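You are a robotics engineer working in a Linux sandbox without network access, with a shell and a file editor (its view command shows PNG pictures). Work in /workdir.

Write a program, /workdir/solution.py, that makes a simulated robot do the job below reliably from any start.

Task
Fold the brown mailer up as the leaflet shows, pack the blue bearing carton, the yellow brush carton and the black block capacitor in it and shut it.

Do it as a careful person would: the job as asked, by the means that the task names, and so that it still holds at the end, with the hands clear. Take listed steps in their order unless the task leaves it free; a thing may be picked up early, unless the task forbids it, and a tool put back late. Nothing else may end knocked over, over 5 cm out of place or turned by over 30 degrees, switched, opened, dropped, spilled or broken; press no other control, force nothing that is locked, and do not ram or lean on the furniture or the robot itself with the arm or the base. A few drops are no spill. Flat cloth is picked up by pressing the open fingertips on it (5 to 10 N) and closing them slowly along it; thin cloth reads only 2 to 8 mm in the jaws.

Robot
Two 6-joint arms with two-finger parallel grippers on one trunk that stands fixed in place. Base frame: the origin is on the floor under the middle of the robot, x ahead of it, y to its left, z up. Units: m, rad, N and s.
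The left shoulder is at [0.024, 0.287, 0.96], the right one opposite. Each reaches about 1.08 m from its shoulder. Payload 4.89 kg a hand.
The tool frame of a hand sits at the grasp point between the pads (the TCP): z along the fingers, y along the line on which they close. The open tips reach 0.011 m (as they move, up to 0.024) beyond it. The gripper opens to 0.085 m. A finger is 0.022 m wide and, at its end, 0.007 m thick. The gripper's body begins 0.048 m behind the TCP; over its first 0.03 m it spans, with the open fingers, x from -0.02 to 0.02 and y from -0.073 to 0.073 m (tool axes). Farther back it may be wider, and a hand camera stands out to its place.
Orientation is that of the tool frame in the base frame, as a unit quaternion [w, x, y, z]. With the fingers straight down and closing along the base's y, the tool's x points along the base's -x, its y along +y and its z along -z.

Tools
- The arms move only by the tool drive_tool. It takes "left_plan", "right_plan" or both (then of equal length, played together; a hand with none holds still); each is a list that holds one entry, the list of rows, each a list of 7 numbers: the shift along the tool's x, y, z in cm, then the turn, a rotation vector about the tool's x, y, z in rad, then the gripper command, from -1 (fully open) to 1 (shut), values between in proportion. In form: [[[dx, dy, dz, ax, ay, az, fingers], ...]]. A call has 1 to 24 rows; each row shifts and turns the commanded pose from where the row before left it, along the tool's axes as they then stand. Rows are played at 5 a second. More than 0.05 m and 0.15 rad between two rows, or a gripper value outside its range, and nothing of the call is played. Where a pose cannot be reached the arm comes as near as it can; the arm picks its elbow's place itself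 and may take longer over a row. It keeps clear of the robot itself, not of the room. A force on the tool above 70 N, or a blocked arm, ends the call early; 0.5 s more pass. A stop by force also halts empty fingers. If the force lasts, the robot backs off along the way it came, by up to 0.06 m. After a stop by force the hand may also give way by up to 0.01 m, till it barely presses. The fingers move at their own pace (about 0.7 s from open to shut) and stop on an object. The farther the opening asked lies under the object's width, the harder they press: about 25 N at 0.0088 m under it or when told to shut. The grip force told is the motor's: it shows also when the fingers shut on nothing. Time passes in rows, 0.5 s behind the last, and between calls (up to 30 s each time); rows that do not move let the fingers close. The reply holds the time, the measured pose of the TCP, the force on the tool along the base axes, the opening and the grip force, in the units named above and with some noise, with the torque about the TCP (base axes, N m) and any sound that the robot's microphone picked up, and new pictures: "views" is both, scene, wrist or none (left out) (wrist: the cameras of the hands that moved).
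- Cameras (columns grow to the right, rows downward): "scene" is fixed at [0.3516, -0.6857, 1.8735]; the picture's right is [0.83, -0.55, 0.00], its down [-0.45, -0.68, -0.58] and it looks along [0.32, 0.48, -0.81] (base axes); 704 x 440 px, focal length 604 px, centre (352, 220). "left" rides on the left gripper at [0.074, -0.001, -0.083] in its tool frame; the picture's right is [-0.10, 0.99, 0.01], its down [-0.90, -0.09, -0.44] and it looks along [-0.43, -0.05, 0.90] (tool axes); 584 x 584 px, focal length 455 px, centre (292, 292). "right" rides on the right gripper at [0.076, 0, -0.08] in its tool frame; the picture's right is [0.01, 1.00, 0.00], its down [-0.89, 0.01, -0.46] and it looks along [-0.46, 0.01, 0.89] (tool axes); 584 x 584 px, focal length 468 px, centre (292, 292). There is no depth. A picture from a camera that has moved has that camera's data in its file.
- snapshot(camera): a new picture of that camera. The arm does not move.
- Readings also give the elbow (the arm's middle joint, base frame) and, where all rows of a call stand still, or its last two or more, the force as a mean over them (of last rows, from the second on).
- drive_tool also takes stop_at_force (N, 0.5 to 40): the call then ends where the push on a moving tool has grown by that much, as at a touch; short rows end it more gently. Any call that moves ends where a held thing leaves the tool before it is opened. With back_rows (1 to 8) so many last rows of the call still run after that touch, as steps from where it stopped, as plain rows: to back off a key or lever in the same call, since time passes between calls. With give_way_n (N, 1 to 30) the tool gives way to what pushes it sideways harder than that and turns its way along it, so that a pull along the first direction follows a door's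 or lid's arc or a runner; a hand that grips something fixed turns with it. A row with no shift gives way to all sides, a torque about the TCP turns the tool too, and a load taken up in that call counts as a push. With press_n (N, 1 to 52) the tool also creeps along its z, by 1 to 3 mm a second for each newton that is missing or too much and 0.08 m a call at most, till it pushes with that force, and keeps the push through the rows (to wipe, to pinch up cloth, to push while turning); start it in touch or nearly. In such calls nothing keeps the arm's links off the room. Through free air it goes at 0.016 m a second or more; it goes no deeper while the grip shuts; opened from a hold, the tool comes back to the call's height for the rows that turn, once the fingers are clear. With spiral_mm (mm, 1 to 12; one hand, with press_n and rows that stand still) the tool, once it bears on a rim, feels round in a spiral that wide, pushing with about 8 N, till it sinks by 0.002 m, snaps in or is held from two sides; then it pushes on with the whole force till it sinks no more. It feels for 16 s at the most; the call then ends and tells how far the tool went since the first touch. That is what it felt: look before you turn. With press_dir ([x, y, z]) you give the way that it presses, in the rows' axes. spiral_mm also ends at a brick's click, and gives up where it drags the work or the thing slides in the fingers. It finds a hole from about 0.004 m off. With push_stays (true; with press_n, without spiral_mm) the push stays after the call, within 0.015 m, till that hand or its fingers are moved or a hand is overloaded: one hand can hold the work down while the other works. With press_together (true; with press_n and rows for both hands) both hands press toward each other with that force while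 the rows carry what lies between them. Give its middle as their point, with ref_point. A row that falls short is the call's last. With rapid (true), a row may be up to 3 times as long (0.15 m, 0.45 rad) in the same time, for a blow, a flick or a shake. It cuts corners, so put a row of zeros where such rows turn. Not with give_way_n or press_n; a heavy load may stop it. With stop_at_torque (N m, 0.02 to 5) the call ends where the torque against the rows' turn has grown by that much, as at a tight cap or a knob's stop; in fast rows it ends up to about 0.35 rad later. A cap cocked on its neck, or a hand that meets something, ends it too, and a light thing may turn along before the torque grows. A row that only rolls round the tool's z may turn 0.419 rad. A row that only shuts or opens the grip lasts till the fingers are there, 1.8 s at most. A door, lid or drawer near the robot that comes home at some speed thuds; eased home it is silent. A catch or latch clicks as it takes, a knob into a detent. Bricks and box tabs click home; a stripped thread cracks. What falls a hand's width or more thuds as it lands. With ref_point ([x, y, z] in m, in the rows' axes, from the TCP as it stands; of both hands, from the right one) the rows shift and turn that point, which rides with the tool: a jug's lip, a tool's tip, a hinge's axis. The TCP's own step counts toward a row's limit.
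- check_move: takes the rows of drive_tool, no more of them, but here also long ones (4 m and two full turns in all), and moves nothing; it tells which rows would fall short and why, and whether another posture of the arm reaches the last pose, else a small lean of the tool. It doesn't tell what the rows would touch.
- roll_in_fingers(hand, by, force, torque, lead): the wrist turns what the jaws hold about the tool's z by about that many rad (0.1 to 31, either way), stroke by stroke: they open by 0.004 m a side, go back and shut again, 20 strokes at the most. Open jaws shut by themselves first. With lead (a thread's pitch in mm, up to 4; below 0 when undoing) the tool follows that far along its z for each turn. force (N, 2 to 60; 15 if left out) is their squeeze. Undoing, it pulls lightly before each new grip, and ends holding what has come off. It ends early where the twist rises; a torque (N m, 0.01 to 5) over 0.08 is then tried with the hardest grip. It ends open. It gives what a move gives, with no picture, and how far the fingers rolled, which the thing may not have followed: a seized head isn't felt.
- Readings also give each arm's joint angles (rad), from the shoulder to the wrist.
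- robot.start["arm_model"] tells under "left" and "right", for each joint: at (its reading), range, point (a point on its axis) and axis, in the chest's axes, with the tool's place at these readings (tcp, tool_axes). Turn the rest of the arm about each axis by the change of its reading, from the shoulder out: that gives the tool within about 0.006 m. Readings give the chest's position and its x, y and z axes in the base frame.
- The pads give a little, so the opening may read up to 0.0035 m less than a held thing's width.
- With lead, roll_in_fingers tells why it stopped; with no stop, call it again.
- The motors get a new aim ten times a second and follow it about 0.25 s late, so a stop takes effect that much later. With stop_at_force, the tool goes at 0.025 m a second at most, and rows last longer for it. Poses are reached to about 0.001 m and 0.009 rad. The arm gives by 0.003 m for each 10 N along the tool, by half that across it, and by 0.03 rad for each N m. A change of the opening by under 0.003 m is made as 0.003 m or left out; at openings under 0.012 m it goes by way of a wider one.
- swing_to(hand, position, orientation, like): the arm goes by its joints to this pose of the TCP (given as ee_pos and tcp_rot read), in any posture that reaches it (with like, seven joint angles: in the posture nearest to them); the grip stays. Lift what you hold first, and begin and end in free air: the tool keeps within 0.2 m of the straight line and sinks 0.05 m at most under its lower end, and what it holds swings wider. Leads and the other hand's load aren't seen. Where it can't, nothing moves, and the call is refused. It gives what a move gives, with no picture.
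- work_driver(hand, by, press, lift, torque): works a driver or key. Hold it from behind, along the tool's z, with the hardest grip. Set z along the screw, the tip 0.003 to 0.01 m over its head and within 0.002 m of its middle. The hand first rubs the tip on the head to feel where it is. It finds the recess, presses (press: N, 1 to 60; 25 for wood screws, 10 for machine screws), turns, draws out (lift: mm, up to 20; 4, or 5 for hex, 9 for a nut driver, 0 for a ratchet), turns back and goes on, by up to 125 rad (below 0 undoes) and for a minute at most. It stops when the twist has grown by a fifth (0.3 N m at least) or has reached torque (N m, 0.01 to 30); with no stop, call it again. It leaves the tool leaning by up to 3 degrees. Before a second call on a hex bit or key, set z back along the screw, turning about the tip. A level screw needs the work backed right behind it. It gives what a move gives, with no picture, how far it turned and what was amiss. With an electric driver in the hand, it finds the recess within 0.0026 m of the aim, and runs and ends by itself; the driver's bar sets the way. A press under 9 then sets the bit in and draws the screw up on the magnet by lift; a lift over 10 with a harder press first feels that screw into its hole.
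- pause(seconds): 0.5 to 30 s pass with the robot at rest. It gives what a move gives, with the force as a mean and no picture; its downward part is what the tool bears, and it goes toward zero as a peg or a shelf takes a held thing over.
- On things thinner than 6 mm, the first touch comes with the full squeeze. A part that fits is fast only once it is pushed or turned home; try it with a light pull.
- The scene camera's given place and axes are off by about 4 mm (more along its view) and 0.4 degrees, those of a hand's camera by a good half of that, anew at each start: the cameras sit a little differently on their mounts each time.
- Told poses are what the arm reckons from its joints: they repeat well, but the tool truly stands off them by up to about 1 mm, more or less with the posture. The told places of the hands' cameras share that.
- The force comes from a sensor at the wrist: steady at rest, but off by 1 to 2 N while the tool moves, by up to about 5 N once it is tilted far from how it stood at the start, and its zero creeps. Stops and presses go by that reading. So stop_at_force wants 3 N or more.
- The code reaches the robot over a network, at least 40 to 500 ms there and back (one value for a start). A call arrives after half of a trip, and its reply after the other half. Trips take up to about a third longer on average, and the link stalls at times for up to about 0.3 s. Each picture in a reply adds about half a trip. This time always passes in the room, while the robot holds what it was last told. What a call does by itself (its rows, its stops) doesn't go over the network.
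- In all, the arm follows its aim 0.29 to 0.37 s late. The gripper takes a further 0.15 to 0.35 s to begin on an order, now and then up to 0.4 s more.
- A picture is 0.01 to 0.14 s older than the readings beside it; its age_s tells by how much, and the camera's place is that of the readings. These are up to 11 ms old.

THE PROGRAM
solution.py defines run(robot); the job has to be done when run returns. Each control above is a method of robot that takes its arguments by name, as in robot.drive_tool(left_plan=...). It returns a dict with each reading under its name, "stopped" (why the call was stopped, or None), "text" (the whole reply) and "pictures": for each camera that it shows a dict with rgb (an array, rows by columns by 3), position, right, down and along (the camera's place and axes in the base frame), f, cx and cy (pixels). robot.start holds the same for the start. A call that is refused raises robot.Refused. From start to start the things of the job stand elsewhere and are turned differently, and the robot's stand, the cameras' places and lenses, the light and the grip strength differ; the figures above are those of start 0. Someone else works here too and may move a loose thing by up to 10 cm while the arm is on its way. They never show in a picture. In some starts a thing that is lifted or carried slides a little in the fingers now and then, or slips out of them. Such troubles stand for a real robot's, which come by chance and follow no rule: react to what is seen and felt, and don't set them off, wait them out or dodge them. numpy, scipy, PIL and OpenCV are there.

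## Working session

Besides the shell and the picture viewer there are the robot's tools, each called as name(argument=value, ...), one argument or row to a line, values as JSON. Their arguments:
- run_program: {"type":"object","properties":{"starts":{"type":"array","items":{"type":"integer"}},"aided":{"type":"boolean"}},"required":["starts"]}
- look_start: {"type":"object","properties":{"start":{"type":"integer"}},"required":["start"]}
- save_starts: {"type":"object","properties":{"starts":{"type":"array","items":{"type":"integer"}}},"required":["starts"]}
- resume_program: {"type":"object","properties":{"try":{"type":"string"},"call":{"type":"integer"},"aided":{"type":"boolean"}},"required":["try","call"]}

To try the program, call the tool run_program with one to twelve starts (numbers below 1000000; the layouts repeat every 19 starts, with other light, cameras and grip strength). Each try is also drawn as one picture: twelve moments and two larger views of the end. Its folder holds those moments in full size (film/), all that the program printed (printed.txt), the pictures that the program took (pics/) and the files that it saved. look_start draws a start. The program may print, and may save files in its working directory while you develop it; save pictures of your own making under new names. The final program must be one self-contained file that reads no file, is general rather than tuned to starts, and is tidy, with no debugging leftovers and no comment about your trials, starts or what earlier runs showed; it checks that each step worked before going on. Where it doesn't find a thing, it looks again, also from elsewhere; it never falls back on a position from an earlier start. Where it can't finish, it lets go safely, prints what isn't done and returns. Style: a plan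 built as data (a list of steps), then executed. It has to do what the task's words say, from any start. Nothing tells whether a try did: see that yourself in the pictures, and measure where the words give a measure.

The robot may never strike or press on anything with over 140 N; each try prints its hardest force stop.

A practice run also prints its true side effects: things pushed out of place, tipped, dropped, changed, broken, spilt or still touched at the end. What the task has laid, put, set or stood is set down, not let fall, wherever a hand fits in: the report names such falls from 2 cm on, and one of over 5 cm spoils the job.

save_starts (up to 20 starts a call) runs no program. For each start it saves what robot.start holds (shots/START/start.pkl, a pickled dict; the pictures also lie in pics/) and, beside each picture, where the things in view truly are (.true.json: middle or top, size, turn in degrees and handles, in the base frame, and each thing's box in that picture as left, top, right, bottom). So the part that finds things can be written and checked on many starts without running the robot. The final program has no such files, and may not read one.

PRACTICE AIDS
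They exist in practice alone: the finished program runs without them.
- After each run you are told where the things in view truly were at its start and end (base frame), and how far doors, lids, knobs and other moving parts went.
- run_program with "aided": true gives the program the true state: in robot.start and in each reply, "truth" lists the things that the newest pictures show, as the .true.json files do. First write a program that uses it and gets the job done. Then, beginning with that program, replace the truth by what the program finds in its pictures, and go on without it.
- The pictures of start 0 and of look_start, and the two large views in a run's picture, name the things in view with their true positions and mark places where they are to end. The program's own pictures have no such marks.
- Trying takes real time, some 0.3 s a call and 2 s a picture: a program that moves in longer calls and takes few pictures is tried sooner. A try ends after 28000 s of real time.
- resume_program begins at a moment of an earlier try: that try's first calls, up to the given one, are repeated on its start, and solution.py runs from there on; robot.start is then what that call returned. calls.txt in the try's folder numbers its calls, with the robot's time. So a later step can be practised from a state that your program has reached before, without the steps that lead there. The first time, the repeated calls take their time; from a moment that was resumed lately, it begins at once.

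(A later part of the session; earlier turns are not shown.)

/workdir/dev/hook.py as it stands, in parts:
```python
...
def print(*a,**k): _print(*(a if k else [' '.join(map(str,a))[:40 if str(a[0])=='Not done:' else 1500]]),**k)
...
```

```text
truly, at the start (base frame, m): brown mailer middle [0.737, -0.006, 0.733], turned -102.0 degrees; blue bearing carton middle [0.956, -0.308, 0.748], turned -45.0 degrees; brown mailer inside top [0.741, -0.006, 0.734], turned -102.0 degrees; yellow brush carton middle [0.888, -0.309, 0.748], turned 55.0 degrees; black block capacitor middle [0.809, -0.286, 0.748], turned -57.0 degrees; brown mailer left front ear middle [0.686, 0.12, 0.733], turned to -0.0 degrees (shut 90.0, open 0.0); brown mailer front wall middle [0.662, 0.01, 0.733], turned to -0.0 degrees (shut 90.0, open 0.0); brown mailer left outer wall middle [0.764, 0.126, 0.733], turned to -0.0 degrees (shut 90.0, open 0.0); brown mailer left wall top middle [0.772, 0.164, 0.733], turned to -0.0 degrees (shut 90.0, open 0.0); brown mailer right front ear middle [0.641, -0.101, 0.733], turned to -0.0 degrees (shut 90.0, open 0.0); brown mailer left inner wall middle [0.779, 0.201, 0.733], turned to -0.0 degrees (shut 90.0, open 0.0); brown mailer left back ear middle [0.833, 0.09, 0.733], turned to 0.0 degrees (shut 90.0, open 0.0); brown mailer back wall middle [0.813, -0.021, 0.733], turned to -0.0 degrees (shut 90.0, open 0.0); brown mailer right outer wall middle [0.71, -0.137, 0.733], turned to -0.0 degrees (shut 90.0, open 0.0); brown mailer right wall top middle [0.702, -0.175, 0.733], turned to -0.0 degrees (shut 90.0, open 0.0); brown mailer right inner wall middle [0.695, -0.212, 0.733], turned to -0.0 degrees (shut 90.0, open 0.0)
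truly, at the end (base frame, m): brown mailer right wall top middle [0.701, -0.145, 0.803], turned to 94.6 degrees (shut 90.0, open 0.0); brown mailer left wall top middle [0.696, 0.046, 0.803], turned to 93.3 degrees (shut 90.0, open 0.0); brown mailer right lid wing middle [0.704, -0.137, 0.777], turned to 89.2 degrees (shut 90.0, open 0.0); brown mailer left lid wing middle [0.699, 0.037, 0.777], turned to 90.1 degrees (shut 90.0, open 0.0); brown mailer right outer wall middle [0.701, -0.148, 0.768], turned to 89.6 degrees (shut 90.0, open 0.0); brown mailer left outer wall middle [0.696, 0.049, 0.768], turned to 89.6 degrees (shut 90.0, open 0.0); brown mailer right inner wall middle [0.701, -0.141, 0.768], turned to 84.8 degrees (shut 90.0, open 0.0); brown mailer right front ear middle [0.677, -0.145, 0.766], turned to 89.3 degrees (shut 90.0, open 0.0); brown mailer left inner wall middle [0.696, 0.042, 0.769], turned to 86.1 degrees (shut 90.0, open 0.0); brown mailer left front ear middle [0.672, 0.045, 0.766], turned to 89.5 degrees (shut 90.0, open 0.0); brown mailer lid middle [0.699, -0.05, 0.802], turned to 91.1 degrees (shut 90.0, open 0.0); brown mailer tuck flap middle [0.659, -0.051, 0.768], turned to 88.5 degrees (shut 90.0, open 0.0); brown mailer front wall middle [0.656, -0.051, 0.768], turned to 89.3 degrees (shut 90.0, open 0.0); brown mailer back wall middle [0.739, -0.049, 0.768], turned to 91.1 degrees (shut 90.0, open 0.0); order board middle [0.88, -0.304, 0.736], turned 79.0 degrees
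truly, parts that move: brown mailer left front ear turns from 90 (shut) to 0 (open) degrees: -0 at the start, -0 to 157 on the way, 89.5 at the end; brown mailer front wall turns from 90 (shut) to 0 (open) degrees: -0 at the start, -0 to 116.5 on the way, 89.3 at the end; brown mailer left outer wall turns from 90 (shut) to 0 (open) degrees: -0 at the start, -0 to 90.4 on the way, 89.6 at the end; brown mailer left wall top turns from 90 (shut) to 0 (open) degrees: -0 at the start, -0 to 99.8 on the way, 93.3 at the end; brown mailer right front ear turns from 90 (shut) to 0 (open) degrees: -0 at the start, -0 to 158.9 on the way, 89.3 at the end; brown mailer left inner wall turns from 90 (shut) to 0 (open) degrees: -0 at the start, -0 to 109.7 on the way, 86.1 at the end; brown mailer left back ear turns from 90 (shut) to 0 (open) degrees: 0 at the start, 0 to 129.9 on the way, 89.3 at the end; brown mailer back wall turns from 90 (shut) to 0 (open) degrees: -0 at the start, -0 to 120 on the way, 91.1 at the end
The mailer is folded, packed and shut.

start 9019: the program ran to its end; ended at 877 s after 437 calls; force stops 0; side effects: none; picture: runs/082_start9019/film.png
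truly, at the start (base frame, m): brown mailer middle [0.724, -0.108, 0.728], turned -119.0 degrees; blue bearing carton middle [0.707, -0.412, 0.743], turned 159.0 degrees; brown mailer inside top [0.727, -0.11, 0.729], turned -119.0 degrees; yellow brush carton middle [0.772, -0.442, 0.742], turned 162.0 degrees; black block capacitor middle [0.843, -0.415, 0.742], turned -9.0 degrees; brown mailer front wall middle [0.657, -0.071, 0.728], turned to -0.0 degrees (shut 90.0, open 0.0); brown mailer left front ear middle [0.713, 0.027, 0.728], turned to -0.0 degrees (shut 90.0, open 0.0); brown mailer right front ear middle [0.603, -0.17, 0.728], turned to -0.0 degrees (shut 90.0, open 0.0); brown mailer right inner wall middle [0.621, -0.292, 0.728], turned to -0.0 degrees (shut 90.0, open 0.0); brown mailer left outer wall middle [0.789, 0.009, 0.728], turned to -0.0 degrees (shut 90.0, open 0.0); brown mailer right wall top middle [0.64, -0.259, 0.728], turned to -0.0 degrees (shut 90.0, open 0.0); brown mailer left wall top middle [0.808, 0.043, 0.728], turned to -0.0 degrees (shut 90.0, open 0.0); brown mailer left inner wall middle [0.826, 0.076, 0.728], turned to -0.0 degrees (shut 90.0, open 0.0); brown mailer right outer wall middle [0.659, -0.225, 0.728], turned to -0.0 degrees (shut 90.0, open 0.0); brown mailer back wall middle [0.791, -0.146, 0.728], turned to -0.0 degrees (shut 90.0, open 0.0); brown mailer left back ear middle [0.844, -0.046, 0.728], turned to 0.0 degrees (shut 90.0, open 0.0)
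truly, at the end (base frame, m): brown mailer right wall top middle [0.681, -0.27, 0.799], turned to 91.5 degrees (shut 90.0, open 0.0); brown mailer left wall top middle [0.693, -0.08, 0.799], turned to 89.7 degrees (shut 90.0, open 0.0); brown mailer right lid wing middle [0.685, -0.262, 0.773], turned to 90.6 degrees (shut 90.0, open 0.0); brown mailer left lid wing middle [0.696, -0.089, 0.773], turned to 89.6 degrees (shut 90.0, open 0.0); brown mailer right outer wall middle [0.681, -0.274, 0.764], turned to 89.6 degrees (shut 90.0, open 0.0); brown mailer right inner wall middle [0.681, -0.267, 0.764], turned to 87.9 degrees (shut 90.0, open 0.0); brown mailer right front ear middle [0.657, -0.269, 0.762], turned to 89.3 degrees (shut 90.0, open 0.0); brown mailer left outer wall middle [0.693, -0.077, 0.764], turned to 89.6 degrees (shut 90.0, open 0.0); brown mailer left inner wall middle [0.693, -0.084, 0.764], turned to 89.7 degrees (shut 90.0, open 0.0); brown mailer left front ear middle [0.669, -0.079, 0.762], turned to 89.3 degrees (shut 90.0, open 0.0); brown mailer lid middle [0.687, -0.175, 0.797], turned to 91.1 degrees (shut 90.0, open 0.0); brown mailer tuck flap middle [0.648, -0.173, 0.764], turned to 88.5 degrees (shut 90.0, open 0.0); brown mailer front wall middle [0.645, -0.173, 0.763], turned to 89.3 degrees (shut 90.0, open 0.0); brown mailer back wall middle [0.728, -0.178, 0.764], turned to 91.1 degrees (shut 90.0, open 0.0); order board middle [0.78, -0.419, 0.731], turned -88.0 degrees
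truly, parts that move: brown mailer front wall turns from 90 (shut) to 0 (open) degrees: -0 at the start, -0 to 115.7 on the way, 89.3 at the end; brown mailer left front ear turns from 90 (shut) to 0 (open) degrees: -0 at the start, -0 to 152.4 on the way, 89.3 at the end; brown mailer right front ear turns from 90 (shut) to 0 (open) degrees: -0 at the start, -0 to 155.4 on the way, 89.3 at the end; brown mailer right inner wall turns from 90 (shut) to 0 (open) degrees: -0 at the start, -0 to 109.7 on the way, 87.9 at the end; brown mailer left outer wall turns from 90 (shut) to 0 (open) degrees: -0 at the start, -0.5 to 90.2 on the way, 89.6 at the end; brown mailer right wall top turns from 90 (shut) to 0 (open) degrees: -0 at the start, -0 to 100 on the way, 91.5 at the end; brown mailer left wall top turns from 90 (shut) to 0 (open) degrees: -0 at the start, -0 to 99.7 on the way, 89.7 at the end; brown mailer left inner wall turns from 90 (shut) to 0 (open) degrees: -0 at the start, -0 to 109 on the way, 89.7 at the end
The mailer is folded, packed and shut.

start 9022: the program ran to its end; ended at 709 s after 353 calls; force stops 0; side effects: none; picture: runs/082_start9022/film.png
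truly, at the start (base frame, m): brown mailer middle [0.767, 0.062, 0.73], turned -116.0 degrees; blue bearing carton middle [0.815, -0.211, 0.745], turned 146.0 degrees; brown mailer inside top [0.77, 0.061, 0.731], turned -116.0 degrees; yellow brush carton middle [0.9, -0.241, 0.745], turned -76.0 degrees; black block capacitor middle [0.973, -0.232, 0.745], turned 102.0 degrees; brown mailer left front ear middle [0.748, 0.197, 0.73], turned to -0.0 degrees (shut 90.0, open 0.0); brown mailer front wall middle [0.698, 0.096, 0.73], turned to -0.0 degrees (shut 90.0, open 0.0); brown mailer left outer wall middle [0.825, 0.183, 0.73], turned to -0.0 degrees (shut 90.0, open 0.0); brown mailer left wall top middle [0.842, 0.218, 0.73], turned to -0.0 degrees (shut 90.0, open 0.0); brown mailer left inner wall middle [0.858, 0.252, 0.73], turned to -0.0 degrees (shut 90.0, open 0.0); brown mailer right inner wall middle [0.675, -0.128, 0.73], turned to -0.0 degrees (shut 90.0, open 0.0); brown mailer left back ear middle [0.883, 0.132, 0.73], turned to 0.0 degrees (shut 90.0, open 0.0); brown mailer back wall middle [0.836, 0.029, 0.73], turned to -0.0 degrees (shut 90.0, open 0.0); order board middle [0.892, -0.233, 0.733], turned -99.0 degrees
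truly, at the end (base frame, m): brown mailer middle [0.727, 0.017, 0.73], turned -88.0 degrees; brown mailer right wall top middle [0.73, -0.079, 0.801], turned to 92.0 degrees (shut 90.0, open 0.0); brown mailer left wall top middle [0.724, 0.112, 0.8], turned to 94.7 degrees (shut 90.0, open 0.0); brown mailer right lid wing middle [0.734, -0.07, 0.774], turned to 90.8 degrees (shut 90.0, open 0.0); brown mailer left lid wing middle [0.728, 0.104, 0.774], turned to 89.4 degrees (shut 90.0, open 0.0); brown mailer right outer wall middle [0.731, -0.082, 0.765], turned to 89.6 degrees (shut 90.0, open 0.0); brown mailer left outer wall middle [0.724, 0.115, 0.765], turned to 89.6 degrees (shut 90.0, open 0.0); brown mailer right inner wall middle [0.73, -0.075, 0.766], turned to 87.4 degrees (shut 90.0, open 0.0); brown mailer right front ear middle [0.707, -0.079, 0.764], turned to 89.3 degrees (shut 90.0, open 0.0); brown mailer left inner wall middle [0.725, 0.108, 0.766], turned to 84.7 degrees (shut 90.0, open 0.0); brown mailer left front ear middle [0.701, 0.111, 0.764], turned to 89.3 degrees (shut 90.0, open 0.0); brown mailer lid middle [0.728, 0.017, 0.799], turned to 91.1 degrees (shut 90.0, open 0.0); brown mailer tuck flap middle [0.689, 0.015, 0.766], turned to 88.5 degrees (shut 90.0, open 0.0); brown mailer front wall middle [0.686, 0.015, 0.765], turned to 89.3 degrees (shut 90.0, open 0.0); brown mailer back wall middle [0.768, 0.018, 0.765], turned to 91.1 degrees (shut 90.0, open 0.0); order board middle [0.892, -0.233, 0.733], turned -99.0 degrees
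truly, parts that move: brown mailer left front ear turns from 90 (shut) to 0 (open) degrees: -0 at the start, -0 to 152.2 on the way, 89.3 at the end; brown mailer front wall turns from 90 (shut) to 0 (open) degrees: -0 at the start, -0 to 116 on the way, 89.3 at the end; brown mailer left outer wall turns from 90 (shut) to 0 (open) degrees: -0 at the start, -0.7 to 90.3 on the way, 89.6 at the end; brown mailer left wall top turns from 90 (shut) to 0 (open) degrees: -0 at the start, -0 to 100.1 on the way, 94.7 at the end; brown mailer left inner wall turns from 90 (shut) to 0 (open) degrees: -0 at the start, -0 to 99.3 on the way, 84.7 at the end; brown mailer right inner wall turns from 90 (shut) to 0 (open) degrees: -0 at the start, -0 to 109.8 on the way, 87.4 at the end; brown mailer left back ear turns from 90 (shut) to 0 (open) degrees: 0 at the start, 0 to 129 on the way, 89.3 at the end; brown mailer back wall turns from 90 (shut) to 0 (open) degrees: -0 at the start, -0 to 118.9 on the way, 91.1 at the end
The mailer is folded, packed and shut.

start 9024: the program ran to its end; ended at 689 s after 350 calls; force stops 0; side effects: none; picture: runs/082_start9024/film.png
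truly, at the start (base frame, m): brown mailer middle [0.703, -0.012, 0.723], turned -92.0 degrees; blue bearing carton middle [0.658, -0.334, 0.738], turned -78.0 degrees; brown mailer inside top [0.707, -0.012, 0.724], turned -92.0 degrees; yellow brush carton middle [0.749, -0.313, 0.739], turned 95.0 degrees; black block capacitor middle [0.841, -0.274, 0.739], turned -54.0 degrees; brown mailer left front ear middle [0.632, 0.104, 0.723], turned to -0.0 degrees (shut 90.0, open 0.0); brown mailer front wall middle [0.626, -0.009, 0.723], turned to -0.0 degrees (shut 90.0, open 0.0); brown mailer left outer wall middle [0.708, 0.122, 0.723], turned to -0.0 degrees (shut 90.0, open 0.0); order board middle [0.762, -0.315, 0.726], turned -77.0 degrees; brown mailer left wall top middle [0.71, 0.161, 0.723], turned to -0.0 degrees (shut 90.0, open 0.0); brown mailer right front ear middle [0.624, -0.121, 0.723], turned to -0.0 degrees (shut 90.0, open 0.0); brown mailer right inner wall middle [0.695, -0.222, 0.723], turned to -0.0 degrees (shut 90.0, open 0.0); brown mailer left inner wall middle [0.711, 0.199, 0.723], turned to -0.0 degrees (shut 90.0, open 0.0); brown mailer left back ear middle [0.782, 0.098, 0.723], turned to 0.0 degrees (shut 90.0, open 0.0); brown mailer right wall top middle [0.696, -0.184, 0.723], turned to -0.0 degrees (shut 90.0, open 0.0); brown mailer back wall middle [0.78, -0.014, 0.723], turned to -0.0 degrees (shut 90.0, open 0.0)
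truly, at the end (base frame, m): brown mailer right wall top middle [0.67, -0.161, 0.794], turned to 89.8 degrees (shut 90.0, open 0.0); brown mailer left wall top middle [0.675, 0.03, 0.794], turned to 88.1 degrees (shut 90.0, open 0.0); brown mailer right lid wing middle [0.674, -0.153, 0.767], turned to 89.2 degrees (shut 90.0, open 0.0); brown mailer left lid wing middle [0.678, 0.022, 0.767], turned to 89.2 degrees (shut 90.0, open 0.0); brown mailer right outer wall middle [0.67, -0.164, 0.759], turned to 89.6 degrees (shut 90.0, open 0.0); brown mailer left outer wall middle [0.675, 0.033, 0.759], turned to 89.6 degrees (shut 90.0, open 0.0); brown mailer right inner wall middle [0.67, -0.157, 0.759], turned to 89.6 degrees (shut 90.0, open 0.0); brown mailer right front ear middle [0.646, -0.16, 0.757], turned to 89.3 degrees (shut 90.0, open 0.0); brown mailer left inner wall middle [0.675, 0.026, 0.759], turned to 91.3 degrees (shut 90.0, open 0.0); brown mailer left front ear middle [0.651, 0.03, 0.757], turned to 89.3 degrees (shut 90.0, open 0.0); brown mailer lid middle [0.673, -0.066, 0.792], turned to 91.1 degrees (shut 90.0, open 0.0); brown mailer tuck flap middle [0.634, -0.065, 0.759], turned to 88.5 degrees (shut 90.0, open 0.0); brown mailer front wall middle [0.631, -0.065, 0.758], turned to 89.3 degrees (shut 90.0, open 0.0); brown mailer back wall middle [0.714, -0.067, 0.758], turned to 91.1 degrees (shut 90.0, open 0.0); order board middle [0.762, -0.315, 0.726], turned -77.0 degrees
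truly, parts that move: brown mailer left front ear turns from 90 (shut) to 0 (open) degrees: -0 at the start, -0 to 157.1 on the way, 89.3 at the end; brown mailer front wall turns from 90 (shut) to 0 (open) degrees: -0 at the start, -0 to 115.4 on the way, 89.3 at the end; brown mailer left outer wall turns from 90 (shut) to 0 (open) degrees: -0 at the start, -0.4 to 90.3 on the way, 89.6 at the end; brown mailer left wall top turns from 90 (shut) to 0 (open) degrees: -0 at the start, -0 to 100.1 on the way, 88.1 at the end; brown mailer right front ear turns from 90 (shut) to 0 (open) degrees: -0 at the start, -0 to 157.6 on the way, 89.3 at the end; brown mailer right inner wall turns from 90 (shut) to 0 (open) degrees: -0 at the start, -0 to 99.1 on the way, 89.6 at the end; brown mailer left inner wall turns from 90 (shut) to 0 (open) degrees: -0 at the start, -0 to 109.7 on the way, 91.3 at the end; brown mailer left back ear turns from 90 (shut) to 0 (open) degrees: 0 at the start, 0 to 126.3 on the way, 89.3 at the end
The mailer is folded, packed and shut.
```

```bash
cd /workdir && cmp solution.py dev/final_082.py && echo same && ls runs | grep '^082' && for d in runs/082_start*/; do n=$(awk '{printf "%s",substr($4,1,1)}' $d/calls.txt); echo "$d calls=$(wc -l < $d/calls.txt) releases=$(echo $n | grep -o 'sdddddpdd*s' | wc -l) grips=$(echo $n | grep -oE 'sdddd(pd)*ps' | wc -l) swings=$(grep -c swing_to $d/calls.txt)"; done; cat dev/t_packed.py
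```

```text
same
082_start8046
082_start9006
082_start9008
082_start9009
082_start9010
082_start9012
082_start9014
082_start9015
082_start9017
082_start9019
082_start9022
082_start9024
runs/082_start8046/ calls=445 releases=4 grips=4 swings=13
runs/082_start9006/ calls=357 releases=3 grips=3 swings=0
runs/082_start9008/ calls=405 releases=3 grips=4 swings=0
runs/082_start9009/ calls=438 releases=3 grips=3 swings=0
runs/082_start9010/ calls=355 releases=3 grips=3 swings=0
runs/082_start9012/ calls=353 releases=3 grips=3 swings=0
runs/082_start9014/ calls=390 releases=3 grips=5 swings=0
runs/082_start9015/ calls=427 releases=4 grips=4 swings=13
runs/082_start9017/ calls=353 releases=3 grips=3 swings=0
runs/082_start9019/ calls=437 releases=3 grips=3 swings=0
runs/082_start9022/ calls=353 releases=3 grips=3 swings=0
runs/082_start9024/ calls=350 releases=3 grips=3 swings=0
import glob,json,sys,cv2,numpy as np
ims=[]
for d in sorted(glob.glob('/workdir/runs/'+sys.argv[1])):
    last=None
    for f in sorted(glob.glob(d+'/pics/*.json')):
        if 'scene' in f or 'true' in f: continue
        j=json.load(open(f))
        if j['along'][2]<-.85 and abs(j['along'][1])<.27 and j['along'][0]>.3 and .93<j['position'][2]<1.0: last=f
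    if last is None: continue
    im=cv2.resize(cv2.imread(last[:-4]+'png')[60:500],(400,300),interpolation=cv2.INTER_AREA)
    cv2.putText(im,d[-4:]+' '+last.split('/')[-1][:-5],(4,16),0,.55,(255,255,255),2)
    ims.append(im)
while len(ims)%4: ims.append(ims[0]*0)
cv2.imwrite('/tmp/a.png',np.vstack([np.hstack(ims[i:i+4]) for i in range(0,len(ims),4)]))
```

```bash
cd /workdir && python3 dev/t_packed.py '082_*'; ls -la /tmp/a.png
```

```text
-rw-r--r-- 1 agent agent 2021026 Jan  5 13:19 /tmp/a.png
```

View /tmp/a.png

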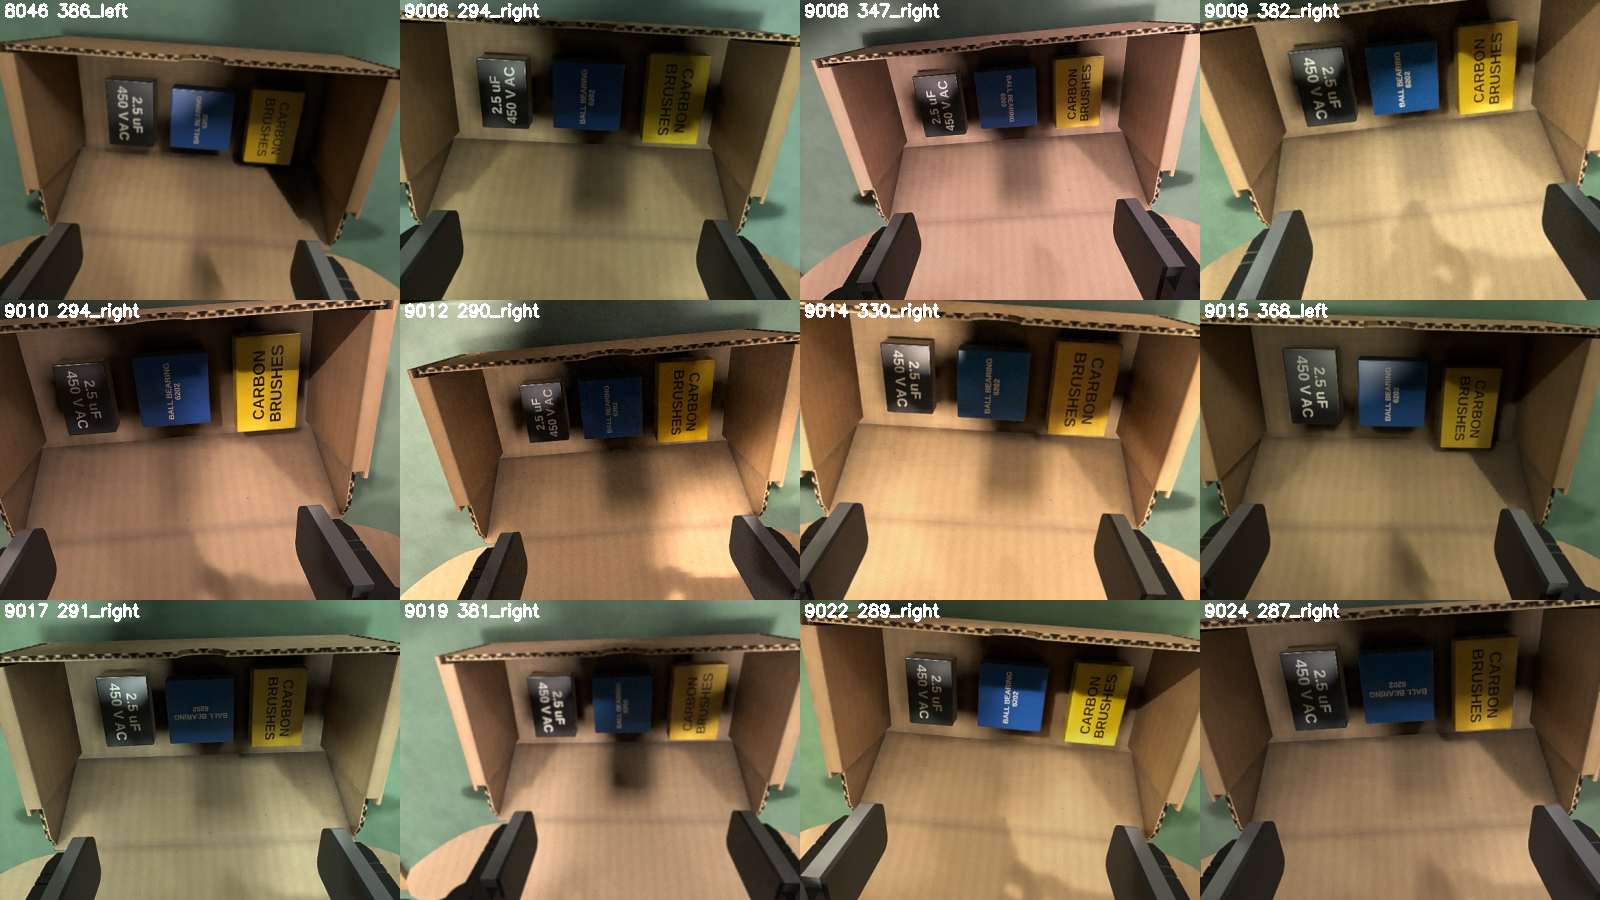

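```bash
cd /workdir && for s in 9006 9008 9014 9019 8046 9015; do d=runs/082_start$s; echo "== $s layout $((s%19))"; awk '{printf "%s",substr($4,1,1)}' $d/calls.txt; echo; cat $d/printed.txt | tail -5; ls $d; done; head -5 runs/082_start9008/calls.txt
```

```text
== 9006 layout 0
sssdddddsssdsssdsssdddddssddddddssddddpdddddddssdpddssddddpddssdddpddssddddddssddddpddssdddpddssdddddddpdddddssddddddddddddddssddssddddddssdddddddpdddddssdddddddddddddddddssddssdddssddsdsddddpsddssdsdddddpddsdddsdsddddpsddssdsdddddpddsdddsdsddddpsddssdsdddddpddsddssddddssddssdddddssdddpddssdddssdddssdddpddssdddddsssddddddpddddssdddddssdddddddddpddssddpsss
The mailer is folded, packed and shut.
calls.txt
film
film.png
pics
printed.txt
solution.py
== 9008 layout 2
sssdddddsssdsssdsssddddddssddddddssddddpdddddddssdpddssddddpddssdddpddssddddddssddddpddssdddpddssdddddddpdddddssdddddddddddddddssddssddssddddddssdddddddpdddddssdddddddddddddssddssdddssddsdsddddpsddssdsdddddpddsdddsdsddddpsddssdsdddddpddsdddsdsddddpsddddsdsddddpdpdpddddsdsddddpddpdddpddddsdsddddpsddssdsdddddpddsddssddddssddssdddddssdddpddssdddssdddssdddpddssdddddsssddddddpddddssdddddssdddddddpddssddpsss
The mailer is folded, packed and shut.
calls.txt
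film
film.png
pics
printed.txt
solution.py
== 9014 layout 8
sssdddddsssdsssdsssdddddssdddsssdddddssddddddssddddpdddddddssdpddssddddpddssdddpddssddddddssddddpddssdddpddssdddddddpdddddssdddddddddddddssddssddddddssdddddddpdddddssdddddddddddddssddssdddssddsdsddddpsddssdsdddddpddsdddsdsddddpsddddsdsddddpsdddsdsddddpsddssdsdddddpddsdddsdsddddpsddssdsdddddpddsddssddddssddssdddddssdddpddssdddssdddssdddpddssdddddsssddddddpddddssdddddssdddddddddpddssddpsss
The mailer is folded, packed and shut.
calls.txt
film
film.png
pics
printed.txt
solution.py
== 9019 layout 13
sssddddddddddddddddddddddddddddddddddddddddddddddddddddddddddddddddddddddddddddddddddddsssdddddsssdsssdsssdddddssddddddssddddpdddddddssdpddssddddpddssdddpddssddddddssddddpddssdddpddssdddddddpdddddssdddddddddddddssddssddddddssdddddddpdddddssdddddddddddddssddssdddssddsdsddddpsddssdsdddddpddsdddsdsddddpsddssdsdddddpddsdddsdsddddpsddssdsdddddpddsddssddddssddssdddddssdddpddssdddssdddssdddpddssdddddsssddddddpddddssdddddssdddddddpddssddpsss
The mailer is folded, packed and shut.
calls.txt
film
film.png
pics
printed.txt
solution.py
== 8046 layout 9
sssdssssssssssssssssddddddddsssddsssdsssdddddssdddsssdddddssdddddddssddddddpdddddddddssdpddssddddddssddddpddssddddpddssddddddssddddpddssddddpddssddddddddpdddddddssddddddddddddddssddssddddddssdddddddpddddddssddddddddddddddddddssddssdddssdssddddsddsddddpsddsdddddpddsddssdddsddsddddpsdddddpdddssdddsddsddddpsddsdddddpddsddssdddsdsddddpsddsdddddpddsdddssddddssddddddssddddpdddssdddssdddssddddpdddssdddddsssddddddpddddssdddddddssdddddddddpddssddpsss
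The mailer is folded, packed and shut.
calls.txt
film
film.png
pics
printed.txt
solution.py
== 9015 layout 9
sssdssssssssssssssssddddddddsssddsssdsssdddddssdddddddssddddddpdddddddddssdpddssddddddssddddpddssddddpddssddddddssddddpddssddddpddssddddddddpdddddddssddddddddddddddssddssddddddssdddddddpddddddssddddddddddddddssddssdddssdssddddsddsddddpsddsdddddpddsddssdddsddsddddpsdddddpdddssdddsddsddddpsddsdddddpddsddssdddsdsddddpsddsdddddpddsdddssddddssddddddssddddpdddssdddssdddssddddpdddssdddddsssddddddpddddssdddddddssddddddddpddssddpsss
The mailer is folded, packed and shut.
calls.txt
film
film.png
pics
printed.txt
solution.py
1 0.1 s snapshot
2 0.2 s snapshot
3 0.4 s snapshot
4 6.2 s drive_tool
5 9.4 s drive_tool
```

```bash
cd /workdir && cat > /tmp/lone.py <<'E'
import glob,sys,cv2,numpy as np,os,re
def sheet(s,out):
    d=f'/workdir/runs/082_start{s}/pics'
    fs=sorted(f for f in glob.glob(d+'/*.png') if 'scene' not in f)
    n=[int(os.path.basename(f)[:3]) for f in fs]
    print(s,[os.path.basename(f)[:-4] for f in fs])
    lo,hi=map(int,sys.argv[3:5])
    ims=[]
    for f,k in zip(fs,n):
        if lo<=k<=hi:
            im=cv2.resize(cv2.imread(f),(270,270),interpolation=cv2.INTER_AREA)
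            cv2.putText(im,os.path.basename(f)[:-4],(4,16),0,.55,(255,255,255),2)
            ims.append(im)
    while len(ims)%6: ims.append(ims[0]*0)
    cv2.imwrite(out,np.vstack([np.hstack(ims[i:i+6]) for i in range(0,len(ims),6)]))
sheet(sys.argv[1],sys.argv[2])
E
python3 /tmp/lone.py 9008 /tmp/b.png 265 350; python3 /tmp/lone.py 9014 /tmp/c.png 235 332; sed -n 1,12p runs/082_start9019/calls.txt; sed -n 84,92p runs/082_start9019/calls.txt; sed -n 238,310p runs/082_start9008/calls.txt | tr '\n' ';'; grep -n "^def \|^class \|    def " solution.py
```

```text
9008 ['000_left', '000_right', '002_left', '003_right', '012_left', '013_right', '016_left', '017_right', '021_left', '022_right', '032_right', '043_left', '062_left', '069_left', '080_left', '090_left', '099_right', '109_right', '118_right', '135_right', '154_right', '158_right', '162_right', '170_left', '187_left', '203_left', '207_left', '212_right', '215_right', '217_right', '224_right', '228_left', '230_right', '239_right', '244_right', '246_right', '252_right', '257_left', '259_right', '268_right', '273_right', '275_right', '281_right', '286_right', '289_right', '303_right', '306_right', '323_right', '326_right', '332_right', '336_left', '338_right', '347_right', '351_left', '357_right', '361_right', '368_right', '376_right', '381_left', '386_left', '394_left', '401_left', '402_right', '415_right', '422_right', '434_right', '439_left', '440_right']
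9014 ['000_left', '000_right', '002_left', '003_right', '012_left', '013_right', '016_left', '017_right', '021_left', '022_right', '031_right', '037_left', '038_right', '047_right', '058_left', '077_left', '084_left', '095_left', '105_left', '114_right', '124_right', '133_right', '150_right', '167_right', '171_right', '179_left', '195_left', '211_left', '215_left', '220_right', '223_right', '225_right', '232_right', '236_left', '238_right', '247_right', '252_right', '254_right', '260_right', '266_right', '268_right', '274_right', '278_right', '281_right', '287_right', '291_left', '293_right', '302_right', '307_right', '309_right', '315_right', '319_left', '321_right', '330_right', '334_left', '340_right', '344_right', '351_right', '359_right', '364_left', '369_left', '377_left', '384_left', '385_right', '398_right', '405_right', '419_right', '424_left', '425_right']
1 0.2 s snapshot
2 0.6 s snapshot
3 1.0 s snapshot
4 9.4 s drive_tool
5 11.4 s drive_tool
6 12.5 s drive_tool
7 13.7 s drive_tool
8 14.8 s drive_tool
9 15.9 s drive_tool
10 17.1 s drive_tool
11 18.2 s drive_tool
12 19.3 s drive_tool
84 101.2 s drive_tool
85 102.4 s drive_tool
86 108.1 s drive_tool
87 109.9 s drive_tool
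88 110.2 s snapshot
89 110.6 s snapshot
90 111.0 s snapshot
91 118.2 s drive_tool
92 121.5 s drive_tool
238 480.8 s drive_tool;239 482.4 s drive_tool;240 483.9 s drive_tool;241 484.0 s snapshot;242 488.3 s drive_tool;243 488.4 s snapshot;244 489.9 s drive_tool;245 491.5 s drive_tool;246 493.9 s drive_tool;247 496.1 s drive_tool;248 497.2 s pause;249 497.3 s snapshot;250 498.9 s drive_tool;251 500.9 s drive_tool;252 501.9 s drive_tool;253 503.9 s drive_tool;254 504.0 s snapshot;255 508.2 s drive_tool;256 508.3 s snapshot;257 510.1 s drive_tool;258 511.6 s drive_tool;259 514.0 s drive_tool;260 516.7 s drive_tool;261 517.8 s pause;262 519.7 s drive_tool;263 520.8 s pause;264 522.6 s drive_tool;265 523.7 s pause;266 525.9 s drive_tool;267 528.3 s drive_tool;268 529.3 s drive_tool;269 531.0 s drive_tool;270 531.1 s snapshot;271 535.3 s drive_tool;272 535.5 s snapshot;273 537.0 s drive_tool;274 538.6 s drive_tool;275 541.0 s drive_tool;276 543.4 s drive_tool;277 544.4 s pause;278 546.6 s drive_tool;279 547.5 s drive_tool;280 548.7 s pause;281 551.4 s drive_tool;282 552.5 s drive_tool;283 553.5 s drive_tool;284 554.6 s pause;285 556.9 s drive_tool;286 559.2 s drive_tool;287 560.2 s drive_tool;288 561.8 s drive_tool;289 561.9 s snapshot;290 566.0 s drive_tool;291 566.1 s snapshot;292 568.0 s drive_tool;293 569.6 s drive_tool;294 572.0 s drive_tool;295 574.6 s drive_tool;296 575.7 s pause;297 575.8 s snapshot;298 577.5 s drive_tool;299 579.9 s drive_tool;300 580.0 s snapshot;301 580.1 s snapshot;302 582.7 s drive_tool;303 582.8 s snapshot;304 586.2 s drive_tool;305 587.6 s drive_tool;306 589.9 s drive_tool;307 592.0 s drive_tool;308 594.0 s drive_tool;309 595.1 s pause;310 597.9 s drive_tool;18:class Trouble(Exception):
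24:def sin(angle):
28:def cos(angle):
32:def bearing(vector):
36:def shift(x, y, z):
42:def turn(x, y, z):
48:def turn_about(pivot, rotation):
52:def standing(x, y, z, yaw):
56:def apply(frame, points):
60:def rotation_between(first, second):
65:def distance(first, second):
84:def cut_pattern():
86:    def across(*half):
89:    def along(*half):
92:    def panel(parent, pivot, axis, outline, side=1):
120:def edge_marks(spacing=4):
132:def lies_on(panel, point):
141:class Mailer(namedtuple('Mailer', 'frame folds')):
144:    def folded(self, folds):
147:    def moved(self, u, v, z, yaw):
150:    def panel_frames(self):
160:def on_panels(frames, panels, points):
170:class Camera:
173:    def __init__(self, name):
181:class View:
184:    def __init__(self, camera, picture, in_the_way=()):
200:    def frame(self):
203:    def pixels(self, places):
207:    def grain(self, places):
211:    def shows(self, pixels, margin=0):
215:def sample(image, pixels):
223:def coverage(view, frames):
233:def outline_of(view, mailer):
237:    def pixels(points):
255:def card_on_table(inside, outside):
261:def find_edges(view, outline, span):
277:def misfit(view, frames, edges):
283:def flanks(view, mailer, apart):
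291:def search(views, mailer, reach, swing, step):
307:def refine(views, mailer, loose=(), height_doubt=1e-3, calibrate=False):
311:    def changed(x):
317:    def residuals(x):
331:def agreement(views, mailer):
338:def learn_tints(view, mailer):
346:def unobscured(view, frames, places):
356:def edge_evidence(view, frames, marks):
370:def scan_fold(views, mailer, name):
388:def track(views, mailer, measure=(), held=False):
410:def plane(frame, us, vs, z):
415:def brownness(view, places, mailer=None):
424:def find_table_edge(views, mailer):
437:def find_board_edge(view, mailer, edge):
445:def shades(view, places):
452:def hues(view, places):
459:def ground(view, places):
465:def likely_blocks(view, floor, us, vs):
491:def side_profile(view, facing, reaches, span):
496:    def lines(beyond, z):
508:def fit_span(view, frame, usual, across, play):
517:def fit_block(view, spot, colour):
519:    def fitted(frame, play):
531:def find_blocks(view, colour, floor, us, vs, least=CLEAR):
538:def ring(block, margin, z):
545:def colour_of(view, block):
555:def find_thing(view, colour, table):
578:class Blocked(Trouble):
582:class Slipped(Exception):
586:def finger_reach(width):
591:def moved(pose, motion):
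595:class Hand:
596:    def __init__(self, job, name):
606:    def reading(self, key):
610:    def frame(self):
616:    def width(self):
620:    def joints(self):
624:    def pitch(self):
629:    def backhanded(self):
634:    def grips_something(self):
638:    def other(self):
641:    def attitude(self, forward, inward, spin):
645:    def at(self, place, lean, width=0, point=(0, 0, 0), frame=None):
652:    def above(self, height, spot, lean, width):
658:    def by(self, u, out, z, width=None):
663:    def outward(self, place):
668:    def posed(self, joints):
677:    def overreach(self, frame):
688:    def leant_into_reach(self, pose, near_work):
698:    def way_into_reach(self, pose):
702:    def finger_corners(self):
711:    def waypoints(self, poses, step, twist):
726:    def rows(self, way):
736:    def move(self, *poses, **options):
739:    def swing(self, joints):
751:    def jaws(self, width):
755:class Job:
758:    def __init__(self, robot):
768:    def holds_mailer(self):
771:    def hand(self, name):
774:    def view(self, hand=None):
780:    def look(self, *hands):
783:    def wait(self, seconds):
786:    def reachable_ways(self, paths, step, twist):
805:    def move(self, paths, step=40, twist=.14, touch=None):
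835:    def check_holds(self):
853:def station(job, back, left, yaw=0):
860:def carry(job, goal):
867:def blank_in(views):
872:def locate(job, *hands, measure=()):
885:def inspect(hand, *measure, lookout=LOOKOUT):
891:def press_down(job, spots, depth):
901:def ease_off(hand, height):
905:def draw_back(hand):
909:def front_wall(job, fold, pitch=0):
915:def astride_front(hand, fold, height, width, out=66, lean=8):
919:def swing(hand, stops, **options):
928:def close_on_front(hand, fold, **options):
939:def let_go_of_front(hand, *way):
958:def folded_arm(hand, lift, swivel=None, bend=157):
963:def thread_elbow(hand):
976:def bring_elbows_forward(job):
994:def find_blank(job):
1004:def feel_table(job):
1016:def survey(job):
1038:def slide_to_edge(job):
1052:def grip_front_wall(job):
1061:def fold_back_wall(job):
1084:def fold_front_wall(job):
1092:def take_front_wall(job, side):
1109:def shift_tray(job, side, left):
1119:def fold_back_ear(job, side):
1123:    def at(ahead, out, spin, up_wall, lift=0):
1140:def fold_front_ear(job, side):
1144:    def at(fold, lift=0):
1160:def lift_side_flap(job, side):
1166:    def at(u, out, z):
1169:    def beside(away, z):
1172:    def under(fold):
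1175:    def on_front_wall(lift):
1194:def roll_side_wall(job, side):
1199:    def inner_finger(out, z, width=62, lean=10):
1202:    def rolling(angle, radius):
1206:    def astride(out, z, width):
1230:def set_tray_free(job, side):
1250:def over_block(hand, block, height, width):
1265:def hover_over(hand, colour):
1279:def offset_in_jaws(hand, block):
1286:def pick(hand, block):
1288:    def at(height, width):
1291:    def squeezes(width):
1309:def release(hand, width):
1315:def set_on_table(hand):
1321:def set_in_tray(hand, block):
1328:    def level(out, z, opening=tight):
1331:    def inside(height, tilt, inset, opening=tight):
1346:def lies_in_tray(hand, colour, least_clarity):
1362:def pack(job, colour):
1395:def centre_tray(job):
1399:def stand_lid_up(job):
1404:    def behind_edge(fold, lift=0):
1418:def fold_wing(job, side):
1422:    def at(fold, along, lift=0):
1438:def take_front_beside_wing(job):
1454:def hold_side_wall(job):
1458:    def on_rim(out, z):
1474:def on_tuck(lid, slant, along, off=0):
1480:def bend_tuck(job):
1484:    def gripping(lid, slant, along, width=0):
1501:def crease_tuck(job):
1506:    def on_edge(lid, slant, lift=0):
1519:def shut_lid(job):
1523:    def between(front, rear):
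1527:    def on_lid(lid, back):
1530:    def level(lid, slant, along, spare):
1534:    def tent(lid, tuck=125, back=34):
1537:    def pushing(lid, lean, width):
1555:def press_lid_home(job):
1567:def clear_hands(job):
1621:def perform(job, step):
1631:def let_go(job):
1645:def run(robot):
```

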